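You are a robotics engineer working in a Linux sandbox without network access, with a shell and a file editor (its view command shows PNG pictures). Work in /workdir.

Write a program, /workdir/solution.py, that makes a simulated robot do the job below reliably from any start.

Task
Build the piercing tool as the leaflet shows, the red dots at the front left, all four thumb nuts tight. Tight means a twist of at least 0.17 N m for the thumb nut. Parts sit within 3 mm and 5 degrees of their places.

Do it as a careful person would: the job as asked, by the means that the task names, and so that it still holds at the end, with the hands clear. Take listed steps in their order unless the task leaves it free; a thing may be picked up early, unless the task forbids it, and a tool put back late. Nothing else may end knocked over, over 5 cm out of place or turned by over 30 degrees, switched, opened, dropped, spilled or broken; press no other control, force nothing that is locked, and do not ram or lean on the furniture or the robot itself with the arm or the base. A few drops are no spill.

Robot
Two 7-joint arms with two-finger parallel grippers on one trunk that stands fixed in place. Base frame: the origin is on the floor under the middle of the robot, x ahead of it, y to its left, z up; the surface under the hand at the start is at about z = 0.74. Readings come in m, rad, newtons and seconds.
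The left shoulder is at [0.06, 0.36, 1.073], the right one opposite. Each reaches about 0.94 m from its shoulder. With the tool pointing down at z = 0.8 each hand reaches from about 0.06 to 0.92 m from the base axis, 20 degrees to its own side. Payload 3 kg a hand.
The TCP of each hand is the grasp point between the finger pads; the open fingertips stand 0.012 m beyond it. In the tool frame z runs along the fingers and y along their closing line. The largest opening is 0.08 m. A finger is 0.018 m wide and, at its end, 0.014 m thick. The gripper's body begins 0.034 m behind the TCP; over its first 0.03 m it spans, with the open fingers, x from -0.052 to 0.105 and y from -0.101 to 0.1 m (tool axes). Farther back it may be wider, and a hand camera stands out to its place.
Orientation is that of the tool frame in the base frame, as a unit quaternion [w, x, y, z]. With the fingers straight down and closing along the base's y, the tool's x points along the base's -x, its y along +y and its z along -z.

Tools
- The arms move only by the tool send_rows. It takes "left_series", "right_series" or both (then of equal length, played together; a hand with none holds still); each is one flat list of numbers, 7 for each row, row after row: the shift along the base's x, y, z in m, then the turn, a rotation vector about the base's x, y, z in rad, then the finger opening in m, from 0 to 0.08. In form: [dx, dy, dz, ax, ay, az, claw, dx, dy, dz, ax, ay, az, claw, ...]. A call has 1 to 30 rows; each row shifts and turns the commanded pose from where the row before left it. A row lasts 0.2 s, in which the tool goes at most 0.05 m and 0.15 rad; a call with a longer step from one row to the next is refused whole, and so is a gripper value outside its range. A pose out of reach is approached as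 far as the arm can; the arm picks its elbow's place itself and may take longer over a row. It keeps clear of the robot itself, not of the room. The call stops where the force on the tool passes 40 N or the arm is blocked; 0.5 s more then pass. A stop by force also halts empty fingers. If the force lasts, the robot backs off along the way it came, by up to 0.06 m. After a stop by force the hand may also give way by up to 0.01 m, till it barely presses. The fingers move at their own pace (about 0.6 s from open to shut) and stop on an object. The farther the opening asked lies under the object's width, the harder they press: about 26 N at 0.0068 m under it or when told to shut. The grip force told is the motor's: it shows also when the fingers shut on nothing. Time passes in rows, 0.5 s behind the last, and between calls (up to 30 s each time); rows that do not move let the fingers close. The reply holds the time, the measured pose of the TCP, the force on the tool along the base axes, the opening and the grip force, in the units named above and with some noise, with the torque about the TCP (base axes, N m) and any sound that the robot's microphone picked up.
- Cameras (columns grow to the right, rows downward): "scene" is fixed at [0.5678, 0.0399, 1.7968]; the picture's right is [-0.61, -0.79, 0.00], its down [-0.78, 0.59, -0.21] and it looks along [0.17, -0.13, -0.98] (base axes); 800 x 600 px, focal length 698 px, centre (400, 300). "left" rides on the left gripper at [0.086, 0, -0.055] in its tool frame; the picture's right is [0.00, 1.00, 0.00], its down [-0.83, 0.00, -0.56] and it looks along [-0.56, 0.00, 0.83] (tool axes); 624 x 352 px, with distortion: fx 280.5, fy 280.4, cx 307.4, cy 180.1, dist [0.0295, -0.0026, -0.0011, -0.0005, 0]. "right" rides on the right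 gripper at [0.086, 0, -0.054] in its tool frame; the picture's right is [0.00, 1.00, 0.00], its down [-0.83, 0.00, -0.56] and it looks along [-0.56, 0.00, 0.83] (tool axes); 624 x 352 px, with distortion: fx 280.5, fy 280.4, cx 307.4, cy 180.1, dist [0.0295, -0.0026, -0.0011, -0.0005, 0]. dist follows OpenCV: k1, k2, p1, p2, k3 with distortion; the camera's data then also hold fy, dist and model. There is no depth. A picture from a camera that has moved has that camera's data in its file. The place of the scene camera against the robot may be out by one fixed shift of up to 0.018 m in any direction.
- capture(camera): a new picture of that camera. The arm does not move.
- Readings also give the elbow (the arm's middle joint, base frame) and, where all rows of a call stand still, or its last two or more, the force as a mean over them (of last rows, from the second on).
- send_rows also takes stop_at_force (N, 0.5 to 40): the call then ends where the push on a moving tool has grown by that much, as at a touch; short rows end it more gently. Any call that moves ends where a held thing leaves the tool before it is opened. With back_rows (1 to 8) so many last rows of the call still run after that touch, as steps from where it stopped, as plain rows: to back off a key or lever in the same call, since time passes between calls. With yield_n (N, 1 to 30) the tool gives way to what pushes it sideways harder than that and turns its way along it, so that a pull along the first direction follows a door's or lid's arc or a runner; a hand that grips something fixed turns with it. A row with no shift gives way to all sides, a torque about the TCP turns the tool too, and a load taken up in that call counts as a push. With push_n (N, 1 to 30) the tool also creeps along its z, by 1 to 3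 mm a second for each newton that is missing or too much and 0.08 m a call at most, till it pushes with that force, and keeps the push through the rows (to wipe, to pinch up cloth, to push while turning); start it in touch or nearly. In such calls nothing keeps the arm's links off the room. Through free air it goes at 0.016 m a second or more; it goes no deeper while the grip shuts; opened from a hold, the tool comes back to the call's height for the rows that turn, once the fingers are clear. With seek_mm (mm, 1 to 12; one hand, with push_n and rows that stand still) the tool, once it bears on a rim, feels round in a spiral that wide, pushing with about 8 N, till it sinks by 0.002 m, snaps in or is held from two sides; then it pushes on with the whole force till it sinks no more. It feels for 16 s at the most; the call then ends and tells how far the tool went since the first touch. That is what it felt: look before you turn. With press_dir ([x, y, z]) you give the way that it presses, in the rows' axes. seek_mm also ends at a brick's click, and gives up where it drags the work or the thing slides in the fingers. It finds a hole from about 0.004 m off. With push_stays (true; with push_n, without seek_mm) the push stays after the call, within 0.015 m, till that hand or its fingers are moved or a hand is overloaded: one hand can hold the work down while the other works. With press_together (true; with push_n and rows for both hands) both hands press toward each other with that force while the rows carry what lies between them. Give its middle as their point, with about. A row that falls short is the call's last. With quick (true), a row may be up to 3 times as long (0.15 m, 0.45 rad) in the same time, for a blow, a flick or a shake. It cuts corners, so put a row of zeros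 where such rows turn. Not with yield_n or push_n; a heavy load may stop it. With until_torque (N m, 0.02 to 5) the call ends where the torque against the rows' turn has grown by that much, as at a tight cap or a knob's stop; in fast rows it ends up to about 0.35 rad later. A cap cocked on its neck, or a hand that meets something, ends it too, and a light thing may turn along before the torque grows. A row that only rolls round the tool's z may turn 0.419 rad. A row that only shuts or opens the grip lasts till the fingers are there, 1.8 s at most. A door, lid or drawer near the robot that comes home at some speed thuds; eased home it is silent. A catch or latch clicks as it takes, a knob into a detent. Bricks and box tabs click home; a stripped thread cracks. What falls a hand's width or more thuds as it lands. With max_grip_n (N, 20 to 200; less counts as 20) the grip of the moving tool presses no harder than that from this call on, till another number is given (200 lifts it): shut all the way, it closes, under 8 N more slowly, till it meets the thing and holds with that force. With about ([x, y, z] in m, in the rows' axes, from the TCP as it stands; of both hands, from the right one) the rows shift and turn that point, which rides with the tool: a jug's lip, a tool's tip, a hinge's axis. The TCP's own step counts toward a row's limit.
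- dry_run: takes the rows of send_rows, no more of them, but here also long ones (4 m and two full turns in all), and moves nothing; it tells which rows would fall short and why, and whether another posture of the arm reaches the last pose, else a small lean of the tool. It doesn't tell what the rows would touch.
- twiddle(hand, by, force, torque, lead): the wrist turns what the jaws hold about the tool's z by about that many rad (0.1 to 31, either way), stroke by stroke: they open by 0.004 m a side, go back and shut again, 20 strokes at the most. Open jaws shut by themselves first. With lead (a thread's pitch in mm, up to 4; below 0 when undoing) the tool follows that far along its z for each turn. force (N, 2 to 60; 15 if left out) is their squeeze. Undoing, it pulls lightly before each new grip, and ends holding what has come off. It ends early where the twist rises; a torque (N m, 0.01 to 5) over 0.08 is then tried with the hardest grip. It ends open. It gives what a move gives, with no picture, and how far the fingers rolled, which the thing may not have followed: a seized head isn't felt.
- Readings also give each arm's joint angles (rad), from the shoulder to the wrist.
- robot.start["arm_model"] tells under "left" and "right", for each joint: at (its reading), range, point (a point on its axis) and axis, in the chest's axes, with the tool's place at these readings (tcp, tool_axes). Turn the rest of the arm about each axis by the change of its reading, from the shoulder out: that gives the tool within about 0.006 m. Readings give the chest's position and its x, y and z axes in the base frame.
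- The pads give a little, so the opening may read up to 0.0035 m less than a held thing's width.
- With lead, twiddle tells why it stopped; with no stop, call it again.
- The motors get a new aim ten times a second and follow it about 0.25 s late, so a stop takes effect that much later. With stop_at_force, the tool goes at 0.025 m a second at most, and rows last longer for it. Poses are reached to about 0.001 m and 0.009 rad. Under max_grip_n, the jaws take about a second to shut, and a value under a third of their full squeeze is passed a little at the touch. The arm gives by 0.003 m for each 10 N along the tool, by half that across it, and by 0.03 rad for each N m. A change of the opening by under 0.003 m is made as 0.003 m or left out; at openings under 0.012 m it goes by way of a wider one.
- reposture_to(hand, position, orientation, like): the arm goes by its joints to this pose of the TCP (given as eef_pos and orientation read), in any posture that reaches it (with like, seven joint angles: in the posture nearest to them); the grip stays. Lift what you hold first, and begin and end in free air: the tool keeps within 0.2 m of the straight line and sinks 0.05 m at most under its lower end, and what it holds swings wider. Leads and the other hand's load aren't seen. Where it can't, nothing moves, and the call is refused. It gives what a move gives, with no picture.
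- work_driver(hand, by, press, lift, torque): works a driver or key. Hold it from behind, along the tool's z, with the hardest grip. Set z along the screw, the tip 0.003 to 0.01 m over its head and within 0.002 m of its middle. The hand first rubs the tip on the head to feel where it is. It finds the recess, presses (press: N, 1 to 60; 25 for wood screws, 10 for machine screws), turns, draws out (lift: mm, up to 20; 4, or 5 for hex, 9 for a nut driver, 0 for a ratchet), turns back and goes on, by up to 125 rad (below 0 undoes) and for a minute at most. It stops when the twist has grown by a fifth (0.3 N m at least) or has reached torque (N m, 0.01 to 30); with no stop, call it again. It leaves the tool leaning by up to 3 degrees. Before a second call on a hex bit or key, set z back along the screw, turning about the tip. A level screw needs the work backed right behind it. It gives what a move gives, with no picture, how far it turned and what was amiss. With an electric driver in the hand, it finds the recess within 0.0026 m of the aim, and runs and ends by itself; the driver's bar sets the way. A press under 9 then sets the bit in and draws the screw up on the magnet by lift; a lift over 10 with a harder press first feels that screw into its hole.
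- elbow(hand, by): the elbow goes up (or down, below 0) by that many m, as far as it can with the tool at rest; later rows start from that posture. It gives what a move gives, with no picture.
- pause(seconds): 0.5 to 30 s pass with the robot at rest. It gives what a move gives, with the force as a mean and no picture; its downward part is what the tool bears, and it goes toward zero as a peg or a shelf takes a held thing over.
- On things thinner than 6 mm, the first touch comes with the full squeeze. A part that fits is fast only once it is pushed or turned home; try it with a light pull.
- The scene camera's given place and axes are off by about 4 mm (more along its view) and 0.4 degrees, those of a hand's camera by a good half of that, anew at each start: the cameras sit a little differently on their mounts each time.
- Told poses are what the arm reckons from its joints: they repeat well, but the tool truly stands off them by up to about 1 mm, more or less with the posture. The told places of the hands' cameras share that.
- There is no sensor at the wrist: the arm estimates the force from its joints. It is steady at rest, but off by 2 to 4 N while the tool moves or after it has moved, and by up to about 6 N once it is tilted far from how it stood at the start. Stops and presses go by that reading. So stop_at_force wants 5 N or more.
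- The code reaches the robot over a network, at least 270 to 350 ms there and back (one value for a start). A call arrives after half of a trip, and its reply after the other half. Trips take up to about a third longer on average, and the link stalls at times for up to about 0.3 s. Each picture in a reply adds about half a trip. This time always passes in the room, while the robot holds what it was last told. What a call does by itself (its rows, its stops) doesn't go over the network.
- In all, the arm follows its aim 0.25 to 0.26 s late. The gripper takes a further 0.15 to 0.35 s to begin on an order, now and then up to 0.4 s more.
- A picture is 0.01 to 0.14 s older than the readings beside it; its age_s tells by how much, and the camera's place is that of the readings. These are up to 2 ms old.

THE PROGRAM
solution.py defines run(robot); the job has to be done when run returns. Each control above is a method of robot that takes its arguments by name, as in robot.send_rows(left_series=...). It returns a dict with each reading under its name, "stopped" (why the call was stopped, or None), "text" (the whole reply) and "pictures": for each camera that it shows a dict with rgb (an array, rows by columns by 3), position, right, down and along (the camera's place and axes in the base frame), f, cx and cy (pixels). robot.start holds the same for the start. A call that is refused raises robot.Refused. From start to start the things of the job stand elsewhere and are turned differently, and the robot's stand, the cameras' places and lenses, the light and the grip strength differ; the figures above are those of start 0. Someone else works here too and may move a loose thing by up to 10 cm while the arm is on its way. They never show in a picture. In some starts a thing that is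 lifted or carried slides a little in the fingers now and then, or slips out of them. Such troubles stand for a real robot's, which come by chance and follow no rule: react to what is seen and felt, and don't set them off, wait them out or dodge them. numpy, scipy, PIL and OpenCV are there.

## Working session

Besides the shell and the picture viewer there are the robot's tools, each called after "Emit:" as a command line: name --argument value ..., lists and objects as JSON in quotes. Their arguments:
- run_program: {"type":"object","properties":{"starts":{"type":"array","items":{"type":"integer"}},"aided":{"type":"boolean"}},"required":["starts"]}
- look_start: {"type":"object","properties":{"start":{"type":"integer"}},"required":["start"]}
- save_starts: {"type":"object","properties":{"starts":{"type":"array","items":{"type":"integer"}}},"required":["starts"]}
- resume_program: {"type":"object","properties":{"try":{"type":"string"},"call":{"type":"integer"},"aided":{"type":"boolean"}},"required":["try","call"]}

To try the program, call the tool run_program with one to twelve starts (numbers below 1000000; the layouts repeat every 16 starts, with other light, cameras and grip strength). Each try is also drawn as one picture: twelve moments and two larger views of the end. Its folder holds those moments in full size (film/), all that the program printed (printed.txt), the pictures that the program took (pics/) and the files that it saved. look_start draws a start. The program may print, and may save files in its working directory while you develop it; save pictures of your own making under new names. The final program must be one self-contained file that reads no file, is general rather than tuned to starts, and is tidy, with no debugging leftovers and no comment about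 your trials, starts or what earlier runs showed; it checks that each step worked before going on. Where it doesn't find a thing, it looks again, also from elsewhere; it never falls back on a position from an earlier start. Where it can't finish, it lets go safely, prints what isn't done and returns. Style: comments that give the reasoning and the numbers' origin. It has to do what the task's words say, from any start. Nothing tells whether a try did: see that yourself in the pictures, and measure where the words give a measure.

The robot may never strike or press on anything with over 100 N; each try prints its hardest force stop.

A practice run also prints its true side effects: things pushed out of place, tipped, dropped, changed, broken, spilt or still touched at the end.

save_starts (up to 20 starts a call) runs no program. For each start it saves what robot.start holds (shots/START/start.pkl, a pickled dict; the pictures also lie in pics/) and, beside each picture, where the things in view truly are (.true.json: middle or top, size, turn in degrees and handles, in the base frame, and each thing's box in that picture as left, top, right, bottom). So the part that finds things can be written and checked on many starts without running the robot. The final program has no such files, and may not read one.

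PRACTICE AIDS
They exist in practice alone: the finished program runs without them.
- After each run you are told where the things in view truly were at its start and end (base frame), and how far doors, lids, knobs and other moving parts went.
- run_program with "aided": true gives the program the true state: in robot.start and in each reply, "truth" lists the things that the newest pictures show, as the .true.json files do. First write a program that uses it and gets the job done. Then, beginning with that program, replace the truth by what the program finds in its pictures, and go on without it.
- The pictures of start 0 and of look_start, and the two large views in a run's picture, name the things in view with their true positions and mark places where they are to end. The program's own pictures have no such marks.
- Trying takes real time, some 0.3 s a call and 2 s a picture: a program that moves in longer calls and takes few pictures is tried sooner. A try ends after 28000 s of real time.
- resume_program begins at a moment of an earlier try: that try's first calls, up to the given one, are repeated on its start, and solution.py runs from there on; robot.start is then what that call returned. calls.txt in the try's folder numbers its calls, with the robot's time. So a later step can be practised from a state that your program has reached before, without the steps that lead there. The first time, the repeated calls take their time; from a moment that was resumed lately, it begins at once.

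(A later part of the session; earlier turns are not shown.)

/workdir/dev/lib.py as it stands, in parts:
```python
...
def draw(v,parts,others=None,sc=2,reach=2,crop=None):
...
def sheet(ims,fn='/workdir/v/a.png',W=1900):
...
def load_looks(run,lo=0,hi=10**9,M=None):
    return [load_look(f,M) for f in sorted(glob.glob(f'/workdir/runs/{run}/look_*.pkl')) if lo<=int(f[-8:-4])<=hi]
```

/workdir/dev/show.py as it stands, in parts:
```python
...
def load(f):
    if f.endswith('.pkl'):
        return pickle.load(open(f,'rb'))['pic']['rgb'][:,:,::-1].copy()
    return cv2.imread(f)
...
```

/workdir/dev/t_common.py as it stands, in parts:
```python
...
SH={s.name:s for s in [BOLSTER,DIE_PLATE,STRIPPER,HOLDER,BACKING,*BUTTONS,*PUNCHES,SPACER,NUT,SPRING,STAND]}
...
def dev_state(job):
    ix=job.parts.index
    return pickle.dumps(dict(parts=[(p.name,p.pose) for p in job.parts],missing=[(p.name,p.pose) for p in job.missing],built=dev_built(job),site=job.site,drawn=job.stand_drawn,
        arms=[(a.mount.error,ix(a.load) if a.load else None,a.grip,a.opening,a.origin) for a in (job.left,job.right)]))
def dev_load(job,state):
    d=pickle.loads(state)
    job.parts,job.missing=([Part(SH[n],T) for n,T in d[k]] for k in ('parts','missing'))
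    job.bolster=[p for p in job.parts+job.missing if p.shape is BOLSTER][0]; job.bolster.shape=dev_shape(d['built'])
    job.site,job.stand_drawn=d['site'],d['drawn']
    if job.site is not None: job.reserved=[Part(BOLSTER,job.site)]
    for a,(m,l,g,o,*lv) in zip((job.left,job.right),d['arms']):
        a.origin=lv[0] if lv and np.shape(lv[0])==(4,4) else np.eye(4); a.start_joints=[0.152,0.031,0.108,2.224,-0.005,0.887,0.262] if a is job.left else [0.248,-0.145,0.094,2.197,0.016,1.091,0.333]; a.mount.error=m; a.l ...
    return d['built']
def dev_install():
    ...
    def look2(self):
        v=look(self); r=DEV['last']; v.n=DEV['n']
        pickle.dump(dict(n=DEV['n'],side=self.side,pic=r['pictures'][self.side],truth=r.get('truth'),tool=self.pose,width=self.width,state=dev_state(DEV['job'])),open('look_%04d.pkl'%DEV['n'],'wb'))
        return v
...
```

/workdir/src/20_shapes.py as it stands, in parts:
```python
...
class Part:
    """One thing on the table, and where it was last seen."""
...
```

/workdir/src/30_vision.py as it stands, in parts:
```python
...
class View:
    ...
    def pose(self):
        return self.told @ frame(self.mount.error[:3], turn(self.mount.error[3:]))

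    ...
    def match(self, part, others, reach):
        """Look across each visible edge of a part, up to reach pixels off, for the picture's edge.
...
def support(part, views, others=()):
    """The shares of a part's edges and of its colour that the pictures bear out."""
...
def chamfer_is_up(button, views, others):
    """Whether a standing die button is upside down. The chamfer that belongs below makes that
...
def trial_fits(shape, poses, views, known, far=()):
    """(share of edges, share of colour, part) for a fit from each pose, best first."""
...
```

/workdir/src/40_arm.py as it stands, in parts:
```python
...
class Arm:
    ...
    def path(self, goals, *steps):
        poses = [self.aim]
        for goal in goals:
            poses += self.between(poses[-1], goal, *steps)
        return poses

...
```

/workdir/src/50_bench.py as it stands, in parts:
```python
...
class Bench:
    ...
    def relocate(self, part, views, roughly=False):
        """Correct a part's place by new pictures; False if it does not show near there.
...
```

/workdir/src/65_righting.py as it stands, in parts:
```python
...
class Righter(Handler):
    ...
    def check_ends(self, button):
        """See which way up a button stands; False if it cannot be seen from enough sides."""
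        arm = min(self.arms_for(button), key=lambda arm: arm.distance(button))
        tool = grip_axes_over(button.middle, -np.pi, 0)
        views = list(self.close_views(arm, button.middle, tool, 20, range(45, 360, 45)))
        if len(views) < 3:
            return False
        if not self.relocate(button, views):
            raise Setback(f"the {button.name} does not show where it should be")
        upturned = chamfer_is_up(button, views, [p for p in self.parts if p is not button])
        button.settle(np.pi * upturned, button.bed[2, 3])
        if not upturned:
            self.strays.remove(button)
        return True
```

View /workdir/start0/pics/000_scene.png

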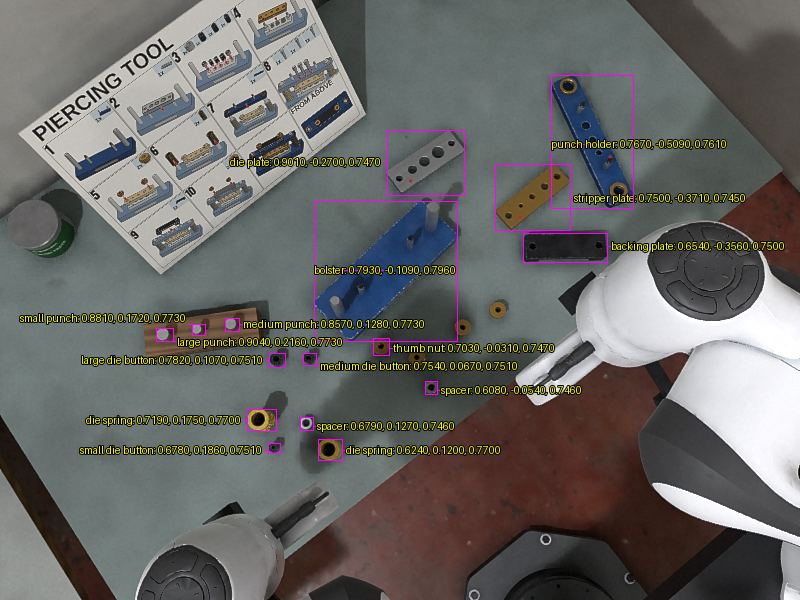

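```bash
cd /workdir && cat dev/lib.py dev/p1.py dev/ed.py dev/build.py | head -150; ls runs | tr '\n' ' '; df -h /workdir | tail -1
```

```text
import glob,pickle,time,sys,os
exec(''.join(open(f).read() for f in sorted(glob.glob('/workdir/src/*.py'))))
exec(open('/workdir/dev/t_common.py').read().replace('\ndev_install()\n','\n'))
def draw(v,parts,others=None,sc=2,reach=2,crop=None):
    im=cv2.resize((v.image*255).astype(np.uint8)[...,::-1],None,fx=sc,fy=sc,interpolation=cv2.INTER_CUBIC)
    box=[]
    for p in parts:
        pts,tr,n,off,ok=v.match(p,others or parts,reach); ok=ok>GRAIN
        if not len(pts): continue
        uv=v.project(pts); box.append(uv)
        for q,o,k in zip(uv,off,ok):
            cv2.circle(im,tuple(np.round((q+0.5)*sc-0.5).astype(int)),1 if sc>2 else 0,(0,255,0) if k and abs(o)<0.7 else (255,0,255),-1)
    if crop and box:
        b=np.vstack(box); a=np.clip((b.min(0)-crop)*sc,0,None).astype(int); e=((b.max(0)+crop)*sc).astype(int); im=im[a[1]:e[1],a[0]:e[0]]
    return np.ascontiguousarray(im[::-1,::-1])
def sheet(ims,fn='/workdir/v/a.png',W=1900):
    rows=[];cur=[];w=0
    for im in ims:
        im=im[:,:W]
        if w+im.shape[1]>W and cur: rows.append(cur);cur=[];w=0
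        cur.append(im);w+=im.shape[1]
    rows.append(cur); out=[]; W=max(sum(i.shape[1] for i in r) for r in rows)
    for r in rows:
        H=max(i.shape[0] for i in r); o=np.zeros((H,W,3),np.uint8); x=0
        for i in r: o[:i.shape[0],x:x+i.shape[1]]=i; x+=i.shape[1]
        out.append(o)
    cv2.imwrite(fn,np.vstack(out))
class FakeRobot:
    class Refused(Exception): pass
    def __init__(s): s.start=pickle.load(open('/workdir/shots/0/start.pkl','rb'))
def load_look(f,M=None):
    d=pickle.load(open(f,'rb')); job=Assembler(FakeRobot()); dev_load(job,d['state']); arm=getattr(job,d['side'])
    v=View(d['pic'],M[d['side']] if M else arm.mount,d['tool'],d['width']); v.d=d; v.n=d['n']; v.job=job; v.arm=arm; v.parts=job.parts
    q=Rotation.from_matrix(d['tool'][:3,:3]).as_quat()
    arm.link.readings={**arm.link.readings,d['side']+'_eef_pos':d['tool'][:3,3]/1000,d['side']+'_orientation':[q[3],*q[:3]],d['side']+'_gripper_width':d['width']/1000}
    arm.aim=arm.pose
    if arm.load: arm.load.pose=d['tool']@arm.grip
    return v
def load_looks(run,lo=0,hi=10**9,M=None):
    return [load_look(f,M) for f in sorted(glob.glob(f'/workdir/runs/{run}/look_*.pkl')) if lo<=int(f[-8:-4])<=hi]
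exec(open('/workdir/dev/lib.py').read())
def load_state(run,n):
    job=Assembler(FakeRobot()); k=dev_load(job,open(f'/workdir/runs/{run}/state_%04d.pkl'%n,'rb').read()); return job,k
if __name__=='__main__':
  for run,n in (('041_start66',1554),('041_start68',554),('041_start69',413)):
    job,k=load_state(run,n); seat=SEATS[k]; part=job.loose(seat.shape)[0]; arm=job.right
    print(run,seat.name,part.pose[:3,3],heading(part.pose[:3,0])/DEG,'bolster',job.bolster.pose[:3,3],heading(job.bolster.pose[:3,0])/DEG)
    place=job.place_of(seat)
    for tilt in (0,14,20):
      for end in (0,np.pi):
        for nm,pose in (('from',part.pose),('to',place)):
            tool=grip_axes_over(carry(pose,(0,0,TIP_HEIGHT[part.shape])),heading(pose[:3,0])+end,tilt*DEG)
            print(tilt,round(end/DEG),nm,'spare',round(arm.spare_reach(tool),1),'roll',round(arm.posture(tool)[2]/DEG),'gap',round(job.clearance(arm,tool,part.shape.width+SLACK,[part]),1),end=' | ')
        print()
def sub(fn,a,b):
    fn='/workdir/src/'+fn if not fn.startswith(('/','dev')) else fn
    s=open(fn).read(); assert s.count(a)==1,(fn,a[:60],s.count(a)); open(fn,'w').write(s.replace(a,b))
def between(fn,a,b,new):
    """replace from marker a up to (not including) marker b; b None = end"""
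    fn='/workdir/src/'+fn if not fn.startswith(('/','dev')) else fn
    s=open(fn).read(); assert s.count(a)==1,(fn,a,s.count(a)); i=s.index(a); j=len(s) if b is None else s.index(b,i+1)
    open(fn,'w').write(s[:i]+new+s[j:])
S,V,A,B,H,R,G,M='20_shapes.py 30_vision.py 40_arm.py 50_bench.py 60_handling.py 65_righting.py 70_arranging.py 80_assembling.py'.split()
import sys,glob
# usage: build.py [test file ...]  -> solution.py
src=''.join(open(f).read() for f in sorted(glob.glob('/workdir/src/*.py')))
for t in sys.argv[1:]: src+='\n\n'+open(t).read()
open('/workdir/solution.py','w').write(src.rstrip()+'\n')
compile(src,'solution.py','exec')
041_start64 041_start65 041_start66 041_start67 041_start68 041_start69 041_start70 041_start71 042_start67 043_start67 044_start66 044_start68 044_start69 044_start71 044_start72 044_start73 044_start74 044_start75 044_start76 044_start77 044_start78 044_start79 045_start74 046_start74 047_start74 048_start80 048_start81 048_start82 048_start83 048_start84 048_start85 048_start86 048_start87 048_start89 048_start92 048_start93 048_start95 049_start80 /dev/vda        252G  7.5G   74G  10% /
```

```bash
cd /workdir && python3 - <<'E'
exec(open('dev/ed.py').read())
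sub('dev/t_common.py',"drawn=job.stand_drawn,","drawn=job.stand_drawn,\n        strays=[i for i,p in enumerate(job.parts+job.missing) if p in job.strays],first=[(p.name,p.pose) for p in job.first_places],")
sub('dev/t_common.py',"    job.site,job.stand_drawn=d['site'],d['drawn']\n","    job.site,job.stand_drawn=d['site'],d['drawn']\n    job.strays={(job.parts+job.missing)[i] for i in d.get('strays',[])}; job.first_places=[Part(SH[n],T) for n,T in d.get('first',[])]\n")
E
cat > dev/mkstate.py <<'E'
import sys,pickle,glob
d=f'/workdir/runs/{sys.argv[1]}/'
import os
n=int(sys.argv[2])
st=pickle.load(open(d+'look_%04d.pkl'%n,'rb'))['state'] if os.path.exists(d+'look_%04d.pkl'%n) and len(sys.argv)<4 else open(d+'state_%04d.pkl'%n,'rb').read()
s=pickle.loads(st)
if not s.get('first'):
    s['first']=pickle.loads(open(sorted(glob.glob(d+'state_0*.pkl'))[0],'rb').read())['parts']
open('/workdir/dev/t_state.py','w').write('STATE='+repr(pickle.dumps(s))+'\n')
L=open(d+'calls.txt').read().strip().split('\n'); print('calls',len(L),L[-1],'built',s['built'],'missing',[m[0] for m in s['missing']])
E
cat > dev/c9.py <<'E'
exec(open('/workdir/dev/lib.py').read())
vs=load_looks('049_start80')
print([v.n for v in vs])
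for name,lo,hi in (('large',0,50),('medium',51,95),('small',96,150)):
    g=[v for v in vs if lo<=v.n<=hi and abs(v.tool[2,2])>0.99]
    job=g[-1].job; b=[p for p in job.parts if p.name.startswith(name+' die')][0]
    for k in range(3,len(g)+1):
      for sub in list(itertools.combinations(g,k))[::3]:
        ok=job.relocate(b,list(sub))
        print(name,[v.n for v in sub],ok,chamfer_is_up(b,list(sub),[p for p in job.parts if p is not b]))
E
python3 dev/c9.py
```

```text
[5, 10, 15, 20, 26, 31, 36, 41, 46, 51, 56, 61, 66, 72, 77, 82, 87, 92, 98, 103, 108, 113, 118, 124, 129, 134, 139, 144]
large [26, 31, 36] True False
large [26, 36, 41] True False
large [31, 36, 41] True False
large [36, 41, 46] True False
large [26, 31, 36, 41] True False
large [26, 36, 41, 46] True False
large [26, 31, 36, 41, 46] True False
medium [72, 77, 82] True False
medium [72, 82, 87] True False
medium [77, 82, 87] True False
medium [82, 87, 92] True False
medium [72, 77, 82, 87] True False
medium [72, 82, 87, 92] True False
medium [72, 77, 82, 87, 92] True False
small [124, 129, 134] False True
small [124, 134, 139] False True
small [129, 134, 139] False True
small [134, 139, 144] False False
small [124, 129, 134, 139] False True
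small [124, 134, 139, 144] False True
small [124, 129, 134, 139, 144] False True
```

```bash
cd /workdir && cat > dev/c9.py <<'E'
exec(open('/workdir/dev/lib.py').read())
vs=load_looks('049_start80')
ims=[]
for name,lo,hi in (('large',0,50),('medium',51,95),('small',96,150)):
    g=[v for v in vs if lo<=v.n<=hi and abs(v.tool[2,2])>0.99]
    job=g[-1].job; b=[p for p in job.parts if p.name.startswith(name+' die')][0]
    others=[p for p in job.parts if p is not b]
    e,pt,tr=trial_fits(b.shape,[b.pose],g,others)[0]
    t=[x for x in g[-1].d['truth'] if x['name']==b.name]
    print(name,b.pose[:3,3],e,pt,tr.pose[:3,3],t and t[0].get('middle'),[np.round(support(tr,[v],others),2) for v in g])
    ims+=[draw(v,[tr],job.parts,sc=5,crop=15) for v in g]
sheet(ims)
E
python3 dev/c9.py
```

```text
large [782.06 107.23 740.  ] 0.5496155254485537 0.8780487804878049 [782.07 106.83 740.  ] None [array([0.5 , 0.44]), array([0.51, 0.89]), array([0.55, 0.89]), array([0.53, 0.89]), array([0.54, 0.89])]
medium [789.8  161.44 740.  ] 0.6000000000000002 0.8902439024390244 [789.85 161.23 740.  ] None [array([0.48, 0.5 ]), array([0.43, 0.89]), array([0.54, 0.89]), array([0.65, 0.89]), array([0.76, 0.89])]
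small [649.38 190.07 740.  ] 0.22617479139218272 0.4098360655737705 [649.64 189.33 740.  ] None [array([0.2 , 0.38]), array([0.24, 0.46]), array([0.25, 0.27]), array([0.22, 0.42]), array([0.17, 0.38])]
```

View /workdir/v/a.png

```text
read_image /workdir/v/a.png failed: ret.returncode=1, ret.stderr=b'convert: the picture is 1900x26400 pixels; each side may be at most 4096\n'
```

```bash
cd /workdir && sed -i 's/draw(v,\[tr\],job.parts,sc=5/draw(v,[tr],others,sc=4/' dev/c9.py && python3 dev/c9.py >/dev/null
```

```text
(no output)
```

View /workdir/v/a.png

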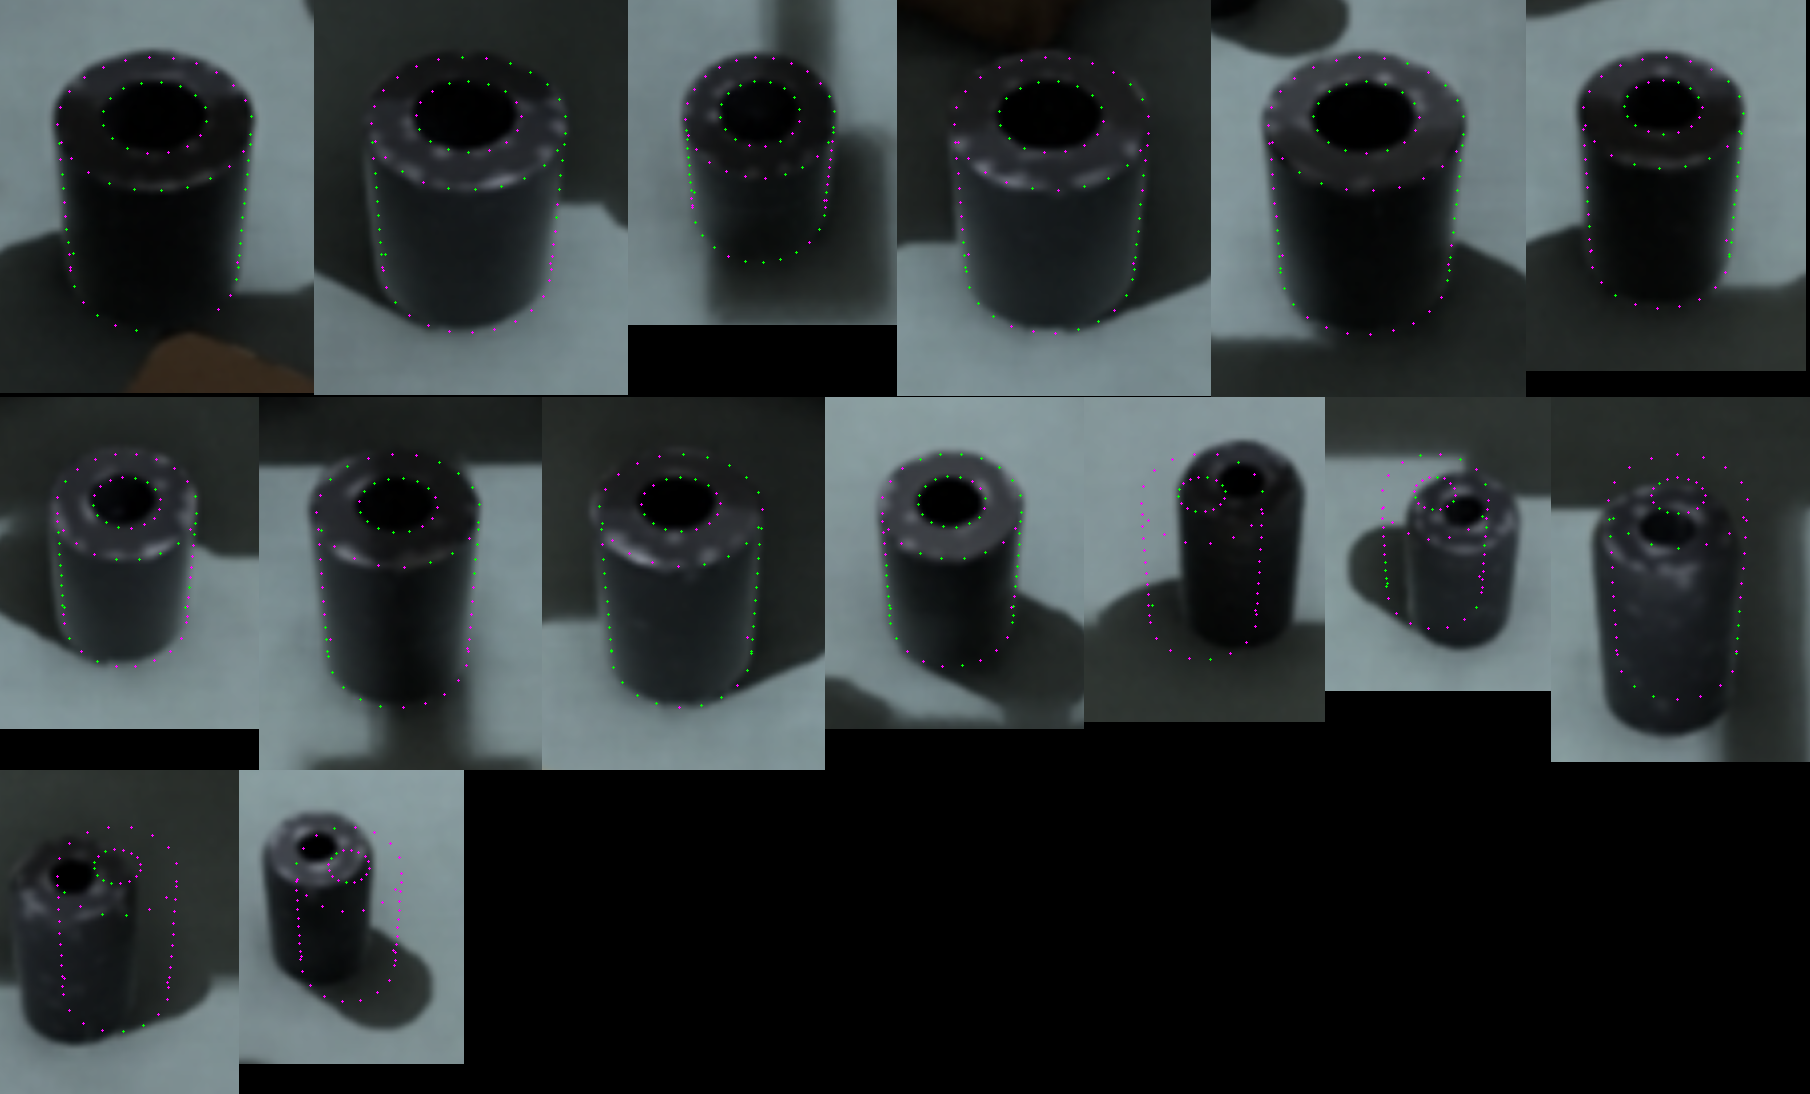

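```bash
cd /workdir && python3 - <<'E'
exec(open('dev/ed.py').read())
sub(R,"if not self.relocate(button, views):","if not self.relocate(button, views, roughly=True):")
E
cat > dev/c9.py <<'E'
exec(open('/workdir/dev/lib.py').read().replace("exec(''.join(open(f).read()","exec(''.join(open(f).read().replace('np.power(contrasts, 3)) > 0.3','np.power(contrasts, 3))')"))
vs=load_looks('049_start80')
for name,lo,hi in (('large',0,50),('medium',51,95),('small',96,150)):
    g=[v for v in vs if lo<=v.n<=hi and abs(v.tool[2,2])>0.99]
    job=g[-1].job; b=[p for p in job.parts if p.name.startswith(name+' die')][0]; P=b.pose
    out=[]
    for k in range(3,len(g)+1):
      for sub in list(itertools.combinations(g,k)):
        b.pose=P; ok=job.relocate(b,list(sub),True)
        out.append((ok,round(float(chamfer_is_up(b,list(sub),[p for p in job.parts if p is not b])),2)))
    print(name,out)
E
python3 dev/c9.py
```

```text
large [(True, -0.07), (True, -0.05), (True, -0.05), (True, -0.05), (True, -0.05), (True, -0.04), (True, -0.04), (True, -0.04), (True, -0.0), (True, -0.05), (True, -0.06), (True, -0.03), (True, -0.09), (True, -0.03), (True, -0.05), (True, -0.06)]
medium [(True, -0.06), (True, -0.03), (True, 0.06), (True, -0.07), (True, 0.01), (True, 0.05), (True, -0.16), (True, 0.11), (True, 0.17), (True, 0.06), (True, -0.05), (True, 0.04), (True, 0.03), (True, 0.03), (True, 0.07), (True, 0.03)]
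small [(True, 0.46), (True, 0.47), (True, 0.5), (True, 0.45), (True, 0.55), (True, 0.53), (True, 0.36), (True, 0.71), (True, 0.72), (True, 0.87), (True, 0.46), (True, 0.54), (True, 0.51), (True, 0.53), (True, 0.68), (True, 0.54)]
```

```bash
cd /workdir && cat dev/tr.py dev/tru.py; awk '/^[0-9]/{n=$1} /^# (free|rake|drag|set_up|SETBACK|install)/{print n,$0}' runs/048_start85/trace.txt | sed -n 12,40p | cut -c1-140
```

```text
import sys,re
# tr.py RUN lo hi : trace lines between calls
run,lo,hi=sys.argv[1],int(sys.argv[2]),int(sys.argv[3]); n=0
for l in open(f'/workdir/runs/{run}/trace.txt'):
    m=re.match(r'(\d+) ',l)
    if m: n=int(m.group(1))
    if lo<=n<=hi:
        l=re.sub(r'\s+',' ',l).replace('send_rows ','').replace('[ ','[').replace(' ]',']').replace("'stop_at_force'",'saf')
        if len(sys.argv)<5: l=re.sub(r' J \[[^]]*\]','',l)
        if 'capture' in l: l=' '.join(l.split()[:4])
        print(l[:230])
# tru.py RUN pattern lo hi : true place of things in the looks
import sys,glob,pickle,numpy as np
run,pat,lo,hi=sys.argv[1],sys.argv[2],int(sys.argv[3]),int(sys.argv[4]); last=None
for f in sorted(glob.glob(f'/workdir/runs/{run}/look_*.pkl')):
    n=int(f[-8:-4])
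    if lo<=n<=hi:
        t=pickle.load(open(f,'rb'))['truth']
        s=[(x['name'],np.round(np.array(x['centre'])*1000).astype(int).tolist(),x.get('yaw'),x.get('tilt')) for x in t or [] if any(p in x['name'] for p in pat.split(','))]
        if s and s!=last: print(n,s); last=s
252 # SETBACK what was held has slipped out
306 # install ['die plate'] real 761
306 # free ['die plate'] real 761
344 # install ['small die button'] real 830
382 # install ['medium die button'] real 893
421 # install ['large die button'] real 948
457 # install ['left spacer'] real 997
476 # install ['right spacer'] real 1020
496 # install ['stripper plate'] real 1048
514 # install ['lower left thumb nut'] real 1081
563 # install ['lower right thumb nut'] real 1252
612 # install ['left die spring'] real 1415
632 # install ['right die spring'] real 1483
666 # install ['punch holder'] real 1569
666 # free ['punch holder'] real 1569
706 # install ['small punch'] real 1670
715 # SETBACK what was held has slipped out
770 # install ['small punch'] real 1748
811 # SETBACK the small punch does not go onto its seat
829 # SETBACK the small punch does not show where it should be
886 # install ['small punch'] real 2182
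886 # free ['small punch'] real 2182
886 # set_up ['small punch', ''] real 2182
886 # rake ['small punch'] real 2182
887 # drag ['left', 'small punch', '', ''] real 2199
911 # SETBACK the small punch does not show where it should be
966 # install ['small punch'] real 2287
966 # free ['small punch'] real 2287
966 # set_up ['small punch', ''] real 2287
```

```bash
cd /workdir && python3 dev/tr.py 048_start85 770 812 | cut -c1-170; python3 dev/tru.py 048_start85 "small punch" 700 830
```

```text
770 1652.8 capture l
# install ['small punch'] real 1748 
# choose ['small punch'] real 1748 
# chose left [857.63 114.31 773.5] tilt 20 
# take ['left', 'small punch', ''] real 1749 
771 1680.2 l 3 [62.07 6.2 -95.93] 80.0 -> [856.9 114.6 835.] F [-0.1, 0.8, 0.2] w 79.5 0.2 
772 1680.2 capture l
# support small punch [0.71 0.95] [856.52 114.13 746.] 
773 1682.4 l 1 [0. 0. 0.] 24.0 -> [857. 114.8 835.4] F [0.1, 0.6, 0.5] w 24.4 0.1 
774 1685.0 l 9 [-1.11 -0.18 -30.] 24.0 {saf: 10} -> [856.2 114.4 805.] F [-0.4, 0.3, 0.4] w 24.4 0.1 
775 1686.3 l 1 [0. 0. 0.] 0.0 -> [856.4 115.2 805.1] F [-0.2, 0.9, 0.3] w 12.9 27.3 
776 1687.7 l 3 [0. 0. 15.] 0.0 -> [856.6 115. 820.] F [0.5, 1.0, -0.3] w 12.9 27.3 
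777 1689.4 l 4 [0. 0. 97.24] 0.0 -> [856.6 115. 917.2] F [-0.3, 0.7, 0.5] w 12.9 27.3 
778 1693.2 l 15 [-154.82 -115.49 0.] 0.0 -> [702. 0.2 917.6] F [0.0, 2.2, -0.9] w 12.9 27.0 
779 1694.5 l 1 [-0.3 -1.56 -9.5] 0.0 {saf: 15} -> [702.2 -2.1 908.2] F [-1.0, 1.4, 0.4] w 12.9 26.7 
780 1694.5 capture l
# measure_grip ['left', ''] real 1768 
# support small punch [0.41 0.89] [701.96 -1.82 848.9] 
# support small punch [0.29 0.91] [701.96 -1.82 847.22] 
# support small punch [0.38 0.89] [701.99 -1.68 849.09] 
# grip change [0.13 0.03 0.06] [-0.03 0.02 -0.01] 
# sight_tool [''] real 1768 
# support bolster [0.59 0.79] [703.35 -28.08 739.51] 
781 1696.2 l 1 [-0.05 -0.85 -2.56] 0.0 -> [701.7 -3.3 905.2] F [-0.7, 0.9, 0.0] w 12.9 27.0 
782 1697.2 l 1 [-0.05 1.09 -3.66] 0.0 -> [702. -2.2 902.2] F [-0.9, 1.0, 0.9] w 12.9 26.7 
783 1699.0 l 25 [0. 0. -50.] 0.0 {saf: 6} -> [701.9 -2.2 899.] F [-0.6, 0.8, 1.6] w 12.9 26.7 stopped in row 5 (left hand): the force on the tool changed by as much as wa
784 1716.4 l 1 [0. 0. 0.] 0.0 {'push_n': 8, 'seek_mm': 2.5, 'press_dir': [0, 0, -1]} -> [700. -0.1 896.2] F [-1.0, -0.2, 8.2] w 12.9 27.3 {'the left tool went since the f
785 1718.0 l 23 [0. -0. -44.66] 0.0 {saf: 6} -> [700.5 -0.2 896.1] F [-0.2, -0.7, 0.2] w 12.9 26.7 stopped in row 4 (left hand): the force on the tool changed by as much 
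786 1735.4 l 1 [0. 0. 0.] 0.0 {'push_n': 8, 'seek_mm': 2.5, 'press_dir': [0, 0, -1]} -> [699. -1.1 894.4] F [1.7, 0.9, 7.5] w 12.9 27.4 {'the left tool went since the fir
787 1737.0 l 4 [2.65 -1.11 11.14] 0.0 {saf: 15} -> [699.9 -1.8 899.8] F [0.6, 0.4, -1.0] w 12.9 27.1 
788 1738.1 l 1 [0. 0. 12.57] 0.0 -> [700.1 -1.3 913.] F [0.7, 0.8, -0.8] w 12.9 26.8 
789 1739.1 l 1 [0.35 -0.33 0.] 0.0 -> [700.1 -1.3 913.] F [0.4, 0.7, -0.4] w 12.9 27.2 
790 1740.3 l 1 [1.9 -1.24 -4.89] 0.0 {saf: 15} -> [702.7 -3.1 909.1] F [0.0, -0.7, 0.0] w 12.9 26.6 
791 1740.3 capture l
# measure_grip ['left', ''] real 1869 
# support small punch [0.35 0.95] [702.98 -2.84 852.8] 
# support small punch [0.15 0.63] [702.98 -2.84 842.96] 
# support small punch [0.22 0.95] [702.99 -3.1 850.01] 
# grip change [-0.23 0.01 -0.11] [-0.01 0.32 -0.] 
# sight_tool [''] real 1869 
# support bolster [0.63 0.79] [703.17 -28.44 739.67] 
792 1742.0 l 1 [-0.55 0.53 -2.43] 0.0 -> [702. -2.4 906.1] F [-0.3, -1.0, -0.1] w 12.9 27.2 
793 1743.0 l 1 [-0.55 0.4 -4.42] 0.0 -> [700.5 -1.5 901.6] F [-0.4, 0.7, 0.7] w 12.9 26.8 
794 1744.0 l 1 [0.95 -0.5 0.08] 0.0 -> [702. -2.7 901.4] F [-0.7, 0.7, 0.3] w 12.9 27.1 
795 1745.1 l 1 [-0.55 0.7 0.28] 0.0 -> [701.3 -2.2 901.7] F [-0.4, 0.9, 0.4] w 12.9 27.3 
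796 1747.2 l 25 [0. 0. -50.] 0.0 {saf: 6} -> [701.5 -2.1 894.8] F [0.1, 0.6, 2.0] w 12.9 27.0 stopped in row 7 (left hand): the force on the tool changed by as much as wa
797 1762.6 l 1 [0. 0. 0.] 0.0 {'push_n': 8, 'seek_mm': 2.5, 'press_dir': [0, 0, -1]} -> [702.7 -2.5 887.7] F [1.3, -0.6, -0.5] w 12.9 27.3 stopped in row 1 (left hand): i
798 1765.3 l 19 [0. 0. -36.02] 0.0 {saf: 6} -> [702.9 -3.2 875.5] F [1.2, -1.1, 1.2] w 12.9 26.5 stopped in row 9 (left hand): the force on the tool changed by as much as
799 1782.7 l 1 [0. 0. 0.] 0.0 {'push_n': 8, 'seek_mm': 2.5, 'press_dir': [0, 0, -1]} -> [701.7 -9. 873.8] F [2.8, 6.9, 8.6] w 12.9 26.9 {'the left tool went since the fir
800 1785.8 l 11 [-0.25 7. 31.88] 0.0 {saf: 15} -> [698.6 -5.3 900.9] F [0.0, 1.3, -0.3] w 12.9 26.8 
801 1786.8 l 1 [0. 0. 12.41] 0.0 -> [698.2 -4.8 912.8] F [0.6, 0.6, -1.3] w 12.9 26.5 
802 1787.9 l 1 [0.47 -0.3 0.] 0.0 -> [699.1 -5.3 913.4] F [1.3, 0.8, -0.7] w 12.9 26.8 
803 1789.0 l 1 [2.82 2.99 -5.31] 0.0 {saf: 15} -> [701.8 -2.2 907.7] F [1.1, -0.3, -0.6] w 12.9 26.8 
804 1789.0 capture l
# measure_grip ['left', ''] real 1978 
# support small punch [0.23 0.86] [701.5 -1.94 852.89] 
# support small punch [0.17 0.41] [701.5 -1.94 844.04] 
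# support small punch [0.26 0.67] [701.48 -1.77 848.6] 
# grip change [0.15 -0.01 0.06] [0.04 -0.11 0.02] 
# sight_tool [''] real 1978 
# support bolster [0.62 0.78] [703.9 -28.35 739.54] 
805 1790.7 l 1 [-0.62 0.12 -2.54] 0.0 -> [700.7 -2.3 905.] F [1.7, 0.3, -0.4] w 12.9 27.5 
806 1791.7 l 1 [0.6 0.12 -3.45] 0.0 -> [701.2 -2.6 902.1] F [2.1, 0.7, -0.8] w 12.9 26.5 
807 1796.1 l 25 [0. 0. -50.] 0.0 {saf: 6} -> [702.2 -3.1 873.] F [1.1, 0.2, 1.1] w 12.9 27.0 stopped in row 18 (left hand): the force on the tool changed by as much as wa
808 1813.5 l 1 [0. 0. 0.] 0.0 {'push_n': 8, 'seek_mm': 2.5, 'press_dir': [0, 0, -1]} -> [699.9 -4.3 870.3] F [5.7, -1.4, 3.4] w 12.9 26.9 {'the left tool went since the f
809 1814.9 l 10 [0. 0. -18.75] 0.0 {saf: 6} -> [698.4 -4.4 870.1] F [1.8, -0.6, -1.2] w 12.9 27.1 stopped in row 3 (left hand): the force on the tool changed by as much a
810 1832.4 l 1 [0. 0. 0.] 0.0 {'push_n': 8, 'seek_mm': 2.5, 'press_dir': [0, 0, -1]} -> [703.3 -9.2 868.] F [-2.1, 7.4, 9.4] w 12.9 27.7 {'the left tool went since the fi
811 1835.8 l 13 [-2. 7.02 37.55] 0.0 {saf: 15} -> [699.9 -6.1 901.3] F [1.2, 0.2, 1.0] w 12.9 27.0 
# SETBACK the small punch does not go onto its seat 
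# let_go ['left'] real 2094 
812 1837.5 l 4 [0. 0. 15.] 0.0 {saf: 20} -> [699.5 -6.2 916.1] F [1.5, 0.1, -0.4] w 12.9 27.2 
# put_down ['left', '', ''] real 2095 
706 [('small punch', [854, 116, 774], -86.0, 1)]
724 [('small punch', [855, 115, 774], -67.0, 6)]
780 [('small punch', [702, -3, 876], 33.0, 6)]
791 [('small punch', [703, -4, 881], 35.0, 7)]
804 [('small punch', [702, -10, 886], 32.0, 26)]
815 [('small punch', [604, -9, 795], -66.0, 28)]
821 [('small punch', [617, -11, 745], -95.0, 84)]
```

```bash
cd /workdir && cat > dev/pl.py <<'E'
# per punch install: list of heights after each lower/seek
import re,glob,sys
for f in sorted(glob.glob('/workdir/runs/0[4-9]*/trace.txt')):
    cur=None; out=[]
    for l in open(f):
        if l.startswith('# install'):
            cur=l.split("'")[1] if sys.argv[1] in l and 'holder' not in l.replace(sys.argv[1],'') else None; seq=[]; 
            if cur: out.append((cur,seq)); st=False
        elif cur:
            if l.startswith('# sight_tool'): st=True; seq.append('|')
            if l.startswith(('# shows_on','# SETBACK')): st=False
            m=re.match(r'(\d+) .*send_rows.*(stop_at_force.: 6|seek_mm).*-> \[\s*(\S+)\s+(\S+)\s+([-\d.]+)',l)
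            if m and st: seq.append(('s' if 'seek' in m.group(2) else '')+str(round(float(m.group(5))-740)))
    print(f.split('/')[3],'  '.join(c[0]+':'+' '.join(s) for c,s in out))
E
python3 dev/pl.py " punch"
```

```text
041_start64 s:| 116  m:| 116  l:| 116
041_start65 s:| 115  m:| 116  l:| 115
041_start66 
041_start67 s:| 116 s116  m:| 116  l:| 116
041_start68 
041_start69 
041_start70 s:| 116  m:| 115  l:| 116
041_start71 
042_start67 
043_start67 
044_start66 s:| 115  m:| 115  l:| 115
044_start68 s:| 116  m:| 116  l:| 116
044_start69 s:| 116  m:| 116  l:| 115
044_start71 s:| 116  m:| 141 s116  l:| 115
044_start72 s:| 116  m:| 116  l:| 116
044_start73 
044_start74 s:| 115  m:| 116  l:| 113
044_start75 s:| 116  m:| 116  l:| 114
044_start76 
044_start77 
044_start78 s:| 115  m:| 115  l:| 116
044_start79 
045_start74 
046_start74 
047_start74 
048_start80 
048_start81 s:| 116  m:| 117 s117 117 s117 | 117 s117 117 s117 | 117 s117  l:| 116
048_start82 s:| 115  m:| 115  l:| 115
048_start83 s:| 115  m:| 115  l:| 116
048_start84 
048_start85 s:  s:| 159 s156 156 s154 | 155 s148 136 s134 | 133 s130 130 s128  s:  s:  s:  s:| 114  m:| 115  l:| 115
048_start86 
048_start87 s:| 115  m:| 115  l:| 115
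048_start89 s:| 115  m:| 115  l:| 114
048_start92 s:  s:| 145 s117  m:| 116  l:| 116
048_start93 s:| 116  m:| 117  l:| 141 s115
048_start95 s:| 116  m:| 115  l:| 116
049_start80 
```

```bash
cd /workdir && grep -h STOP runs/04[48]*/printed.txt | cut -c1-150; grep -l STOP runs/04[48]*/printed.txt; grep -h -i "setback" runs/04[48]*/printed.txt | sort | uniq -c | sort -rn | cut -c1-150
```

```text
STOP 686 stopped in row 7 (right hand): the force on the tool passed its limit at 54 N (the readings are from after the
STOP 742 stopped in row 5 (right hand): the force on the tool passed its limit at 61 N (the readings are from after the
STOP 179 stopped in row 4 (right hand): the force on the tool passed its limit at 40 N (the readings are from after the
STOP 189 stopped in row 4 (right hand): the force on the tool passed its limit at 40 N (the readings are from after the
STOP 199 stopped in row 5 (right hand): the force on the tool passed its limit at 40 N (the readings are from after the
STOP 719 stopped in row 12 (left hand): the force on the tool passed its limit at 40 N (the readings are from after the
STOP 182 stopped in row 9 (left hand): the force on the tool passed its limit at 40 N (the readings are from after the 
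STOP 242 stopped in row 2 (right hand): the force on the tool passed its limit at 40 N (the readings are from after the
STOP 224 stopped in row 8 (left hand): the force on the tool passed its limit at 40 N (the readings are from after the 
runs/044_start75/printed.txt
runs/044_start79/printed.txt
runs/048_start80/printed.txt
runs/048_start89/printed.txt
runs/048_start92/printed.txt
     15 setback: what was held has slipped out
      8 setback: the punch stand is out of reach
      7 setback: the right die spring does not go onto its seat
      7 setback: the punch holder has not been found
      7 setback: the left spacer does not go onto its seat
      7 setback: no hand can get at the die plate
      5 setback: the small punch does not show where it should be
      4 setback: the small die button does not show on its seat
      3 setback: the medium die button does not show where it should be
      2 setback: the small die button does not show where it should be
      2 setback: the fingers met something on the way to the small die button
      1 setback: the thumb nut has slipped out
      1 setback: the thumb nut does not show where it should be
      1 setback: the thumb nut did not come up
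      1 setback: the stripper plate does not show where it should be
      1 setback: the small punch does not go onto its seat
      1 setback: the right arm did not get to its goal (stopped in row 7 (right hand): the force on the tool passed its limit at 54 N (the readings ar
      1 setback: the right arm did not get to its goal (stopped in row 5 (right hand): the held thing left the tool; the commanded pose is now the mea
      1 setback: the right arm did not get to its goal (stopped in row 5 (right hand): the force on the tool passed its limit at 61 N (the readings ar
      1 setback: the right arm did not get to its goal (stopped in row 4 (right hand): the held thing left the tool; the commanded pose is now the mea
      1 setback: the right arm did not get to its goal (stopped in row 2 (right hand): the held thing left the tool; the commanded pose is now the mea
      1 setback: the punch holder has slipped out
      1 setback: the punch holder did not come up
      1 setback: the left spacer does not show on its seat
      1 setback: the left arm did not get to its goal (stopped in row 3 (left hand): the held thing left the tool; the commanded pose is now the measu
      1 setback: the large die button does not show where it should be
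      1 setback: the fingers met something on the way to the medium die button
      1 setback: the fingers met something on the way to the die plate
      1 setback: the bolster is not to be seen
```

```bash
cd /workdir && python3 dev/tr.py 048_start89 179 186 J| cut -c1-200; echo; python3 dev/tr.py 048_start89 236 250 J | cut -c1-200; echo;  python3 dev/tr.py 048_start92 221 228 J| cut -c1-200
```

```text
179 341.9 capture l
# support bolster [0.73 0.72] [715.42 -43.76 740.] 
# support bolster [0.47 0.74] [712.87 -36.44 740.] 
# support bolster [0.67 0.67] [715.88 -45.03 740.] 
# support bolster [0.45 0.69] [712.1 -33.56 740.] 
# support bolster [0.4 0.64] [719.3 -55.83 740.] 
180 345.5 l 10 [1.11 0.2 -45.] 36.0 {saf: 10} -> [686.6 49.3 824.] F [0.9, 0.3, 0.2] w 35.8 0.0 J [0.3 0.8 0.2 1.6 -0.2 0.8 -0.5] 
181 346.9 l 1 [0. 0. 0.] 0.0 -> [687. 49.7 824.] F [3.0, 1.5, 1.2] w 15.8 44.8 J [0.3 0.8 0.2 1.6 -0.2 0.8 -0.5] 
182 349.5 l 9 [20.96 12.18 0.] 0.0 -> [696.2 53.6 823.3] F [-0.6, -1.6, 0.0] w 15.8 45.4 J [0.3 0.8 0.2 1.5 -0.2 0.8 -0.5] stopped in row 9 (left hand): the force on the tool passed its limit at 40 N 
183 350.5 l 1 [0. 0. 0.7] 0.0 -> [696.2 53.6 823.3] F [1.3, -3.0, -0.1] w 15.8 45.1 J [0.3 0.8 0.2 1.5 -0.2 0.8 -0.5] 
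184 351.9 l 1 [0. 0. 0.] 36.0 -> [696.1 53.6 823.2] F [-1.3, -1.5, 0.4] w 35.8 0.0 J [0.3 0.8 0.2 1.5 -0.2 0.8 -0.5] 
185 353.8 l 5 [0. 0. 45.] 36.0 -> [696.4 53.7 868.3] F [-0.6, 0.0, 0.6] w 35.8 0.2 J [0.3 0.7 0.2 1.5 -0.2 0.9 -0.5] 
186 355.6 l 1 [0. 0. 0.] 80.0 -> [696.7 53.6 868.5] F [-0.6, 0.4, -0.3] w 80.0 0.0 J [0.3 0.7 0.2 1.5 -0.2 0.9 -0.5] 

236 464.3 r 2 [0. 0. 29.62] 0.0 -> [860.3 -337.5 823.1] F [0.7, -0.5, 0.7] w 0.0 35.9 J [-0.3 1.1 0.5 1.1 -0.6 0.9 -2.9] 
237 465.3 r 1 [0.46 0.35 0.] 0.0 -> [861.1 -338.3 822.7] F [0.7, 0.1, 1.2] w 0.0 34.6 J [-0.3 1.1 0.5 1.1 -0.6 0.9 -2.9] 
238 468.3 r 5 [-1.13 1.46 -53.32] 0.0 {saf: 15} -> [859.7 -336.2 769.8] F [1.1, -1.7, 2.3] w 0.0 34.6 J [-0.2 1.2 0.5 1. -0.6 0.8 -2.9] 
239 469.4 r 1 [0.27 -0.64 -1.42] 0.0 -> [860.2 -336.9 768.4] F [1.0, -1.0, 2.7] w 0.0 34.8 J [-0.2 1.2 0.5 1. -0.6 0.8 -2.9] 
240 471.9 r 11 [0. 0. -11.] 0.0 {saf: 6} -> [860.4 -336.9 763.4] F [0.4, -0.7, 3.3] w 0.0 35.1 J [-0.2 1.2 0.5 1. -0.6 0.8 -2.9] stopped in row 9 (right hand): the force on the tool changed by as much
241 473.5 r 1 [-0.43 0.06 -2.] 0.0 -> [860.3 -336.9 762.8] F [-2.0, -0.6, 5.8] w 0.0 0.1 J [-0.2 1.2 0.5 1. -0.6 0.8 -2.9] 
242 474.6 r 8 [-21.05 -0.6 0.] 0.0 -> [859.7 -337.1 763.4] F [-0.1, -0.6, 1.8] w 0.0 0.0 J [-0.2 1.2 0.5 1. -0.6 0.8 -2.9] stopped in row 2 (right hand): the force on the tool passed its limit at 40 N
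243 476.0 r 3 [0. 0. 20.] 0.0 -> [859.7 -337. 783.2] F [-0.5, -0.6, 1.8] w 0.0 0.2 J [-0.3 1.2 0.5 1.1 -0.6 0.8 -2.9] 
244 477.3 r 2 [0. 0. 39.6] 0.0 -> [860. -337.2 823.4] F [1.1, 0.8, 0.4] w 0.0 0.1 J [-0.3 1.1 0.5 1.1 -0.6 0.9 -2.9] 
245 478.9 r 1 [-20.78 -0.34 0.] 80.0 -> [839.2 -337.3 822.5] F [1.7, 0.1, 0.4] w 80.0 0.1 J [-0.3 1. 0.5 1.3 -0.6 0.8 -2.9] 
246 480.7 r 3 [0. 0. -24.62] 80.0 {saf: 15} -> [838.9 -337.5 798.5] F [0.7, -0.1, 3.3] w 80.0 0.0 J [-0.3 1.1 0.5 1.2 -0.6 0.8 -2.9] 
247 480.7 capture r
# support stripper plate [0.13 0.41] [830.17 -338.49 740.] 
# support stripper plate [0.11 0.48] [833.93 -337.23 740.] 
# support stripper plate [0.11 0.46] [833.85 -339.84 740.] 
# support stripper plate [0.11 0.48] [833.93 -337.22 740.] 
# support stripper plate [0.11 0.46] [833.86 -339.87 740.] 
# support stripper plate [0.09 0.55] [836.8 -335.3 740.] 
# support stripper plate [0.08 0.42] [831.41 -336.64 740.] 
# support stripper plate [0.1 0.4] [829.88 -332.66 740.] 
# support stripper plate [0.11 0.47] [833.56 -337.15 740.] 
# support stripper plate [0.08 0.46] [833.38 -332.97 740.] 
# support stripper plate [0.1 0.46] [832.89 -337.04 740.] 
# support stripper plate [0.08 0.46] [833.38 -332.97 740.] 
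# support stripper plate [0.1 0.43] [831.6 -333.47 740.] 
# support stripper plate [0.08 0.44] [830.62 -325.93 740.] 
# support stripper plate [0.16 0.42] [829.93 -338.4 740.] 
# support stripper plate [0.11 0.48] [833.92 -337.22 740.] 
# support stripper plate [0.11 0.46] [833.85 -339.81 740.] 
# support stripper plate [0.12 0.48] [833.92 -337.22 740.] 
# support stripper plate [0.12 0.46] [833.85 -339.84 740.] 
# support stripper plate [0.08 0.5] [834.72 -340.57 740.] 
# support stripper plate [0.11 0.45] [833.82 -342.26 740.] 
# support stripper plate [0.08 0.38] [829.74 -324.53 740.] 
# support stripper plate [0.07 0.41] [832.62 -322.9 740.] 
# support stripper plate [0.05 0.44] [832.23 -324.32 740.] 
# support stripper plate [0.06 0.41] [832.63 -322.85 740.] 
# support stripper plate [0.05 0.44] [832.32 -324.32 740.] 
# support stripper plate [0.1 0.37] [831.22 -323.51 740.] 
# support stripper plate [0.08 0.44] [830.6 -325.87 740.] 
# support stripper plate [0.09 0.38] [830.6 -352.72 740.] 
# support stripper plate [0.07 0.44] [832.94 -352.81 740.] 
# support stripper plate [0.1 0.38] [830.58 -352.77 740.] 
# support stripper plate [0.08 0.45] [833.5 -352.74 740.] 
# support stripper plate [0.04 0.43] [835.87 -353.89 740.] 
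# support stripper plate [0.07 0.43] [830.21 -351.1 740.] 
# support stripper plate [0.07 0.36] [831.67 -348.21 740.] 
248 483.3 r 1 [0. 0. 24.62] 80.0 -> [838.8 -337. 823.] F [0.8, 0.3, 3.0] w 80.0 0.1 J [-0.3 1. 0.5 1.3 -0.6 0.8 -2.9] 
249 490.3 r 30 [-5.49 -0.16 0.] 80.0 -> [833.2 -337.2 823.2] F [1.6, 0.7, 0.8] w 80.0 0.0 J [0.1 1. -0.1 1.1 0.2 1. 0.6] 
250 492.5 r 7 [-1.28 -0.04 0.] 80.0 -> [831.5 -337.3 823.] F [1.5, -1.2, 1.5] w 80.0 0.0 J [0.2 1.1 -0.3 1.1 0.3 1. 1.5] 

221 421.4 capture l
# support bolster [0.74 0.77] [712.09 -42.02 740.] 
# support bolster [0.59 0.79] [709.59 -33.34 740.] 
# support bolster [0.74 0.77] [712.12 -42.07 740.] 
# support bolster [0.5 0.74] [708.81 -30.6 740.] 
# support bolster [0.52 0.71] [715.68 -54.23 740.] 
222 424.9 l 10 [0.19 0.04 -45.] 36.0 {saf: 10} -> [684.2 52.4 823.5] F [-0.6, 0.3, -0.5] w 36.3 0.1 J [0.3 0.8 0.1 1.6 -0.1 0.8 -0.7] 
223 426.6 l 1 [0. 0. 0.] 0.0 -> [684.3 52.6 823.3] F [-0.4, 0.3, -0.7] w 15.9 38.1 J [0.3 0.8 0.1 1.6 -0.1 0.8 -0.7] 
224 428.9 l 8 [22.05 8.65 0.] 0.0 -> [695.5 57.2 822.2] F [-1.6, 1.5, 1.2] w 15.9 37.7 J [0.3 0.8 0.1 1.6 -0.1 0.8 -0.7] stopped in row 8 (left hand): the force on the tool passed its limit at 40 N (t
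225 430.6 l 1 [0. 0. 1.8] 0.0 -> [695.5 57.2 822.2] F [-0.2, -0.7, -6.9] w 15.9 38.0 J [0.3 0.8 0.1 1.6 -0.1 0.8 -0.7] 
226 433.2 l 1 [0. 0. 0.] 36.0 -> [695.4 56.9 821.] F [-1.1, 2.8, -0.8] w 35.7 0.0 J [0.3 0.8 0.1 1.5 -0.1 0.8 -0.7] 
227 435.1 l 5 [0. 0. 45.] 36.0 -> [694.8 56.5 868.6] F [1.4, 1.0, -0.4] w 35.7 0.0 J [0.3 0.7 0.2 1.6 -0.1 0.9 -0.7] 
228 436.7 l 1 [0. 0. 0.] 80.0 -> [694.7 56.4 868.4] F [2.0, 1.1, -0.7] w 79.8 0.0 J [0.3 0.7 0.2 1.6 -0.1 0.9 -0.7] 
```

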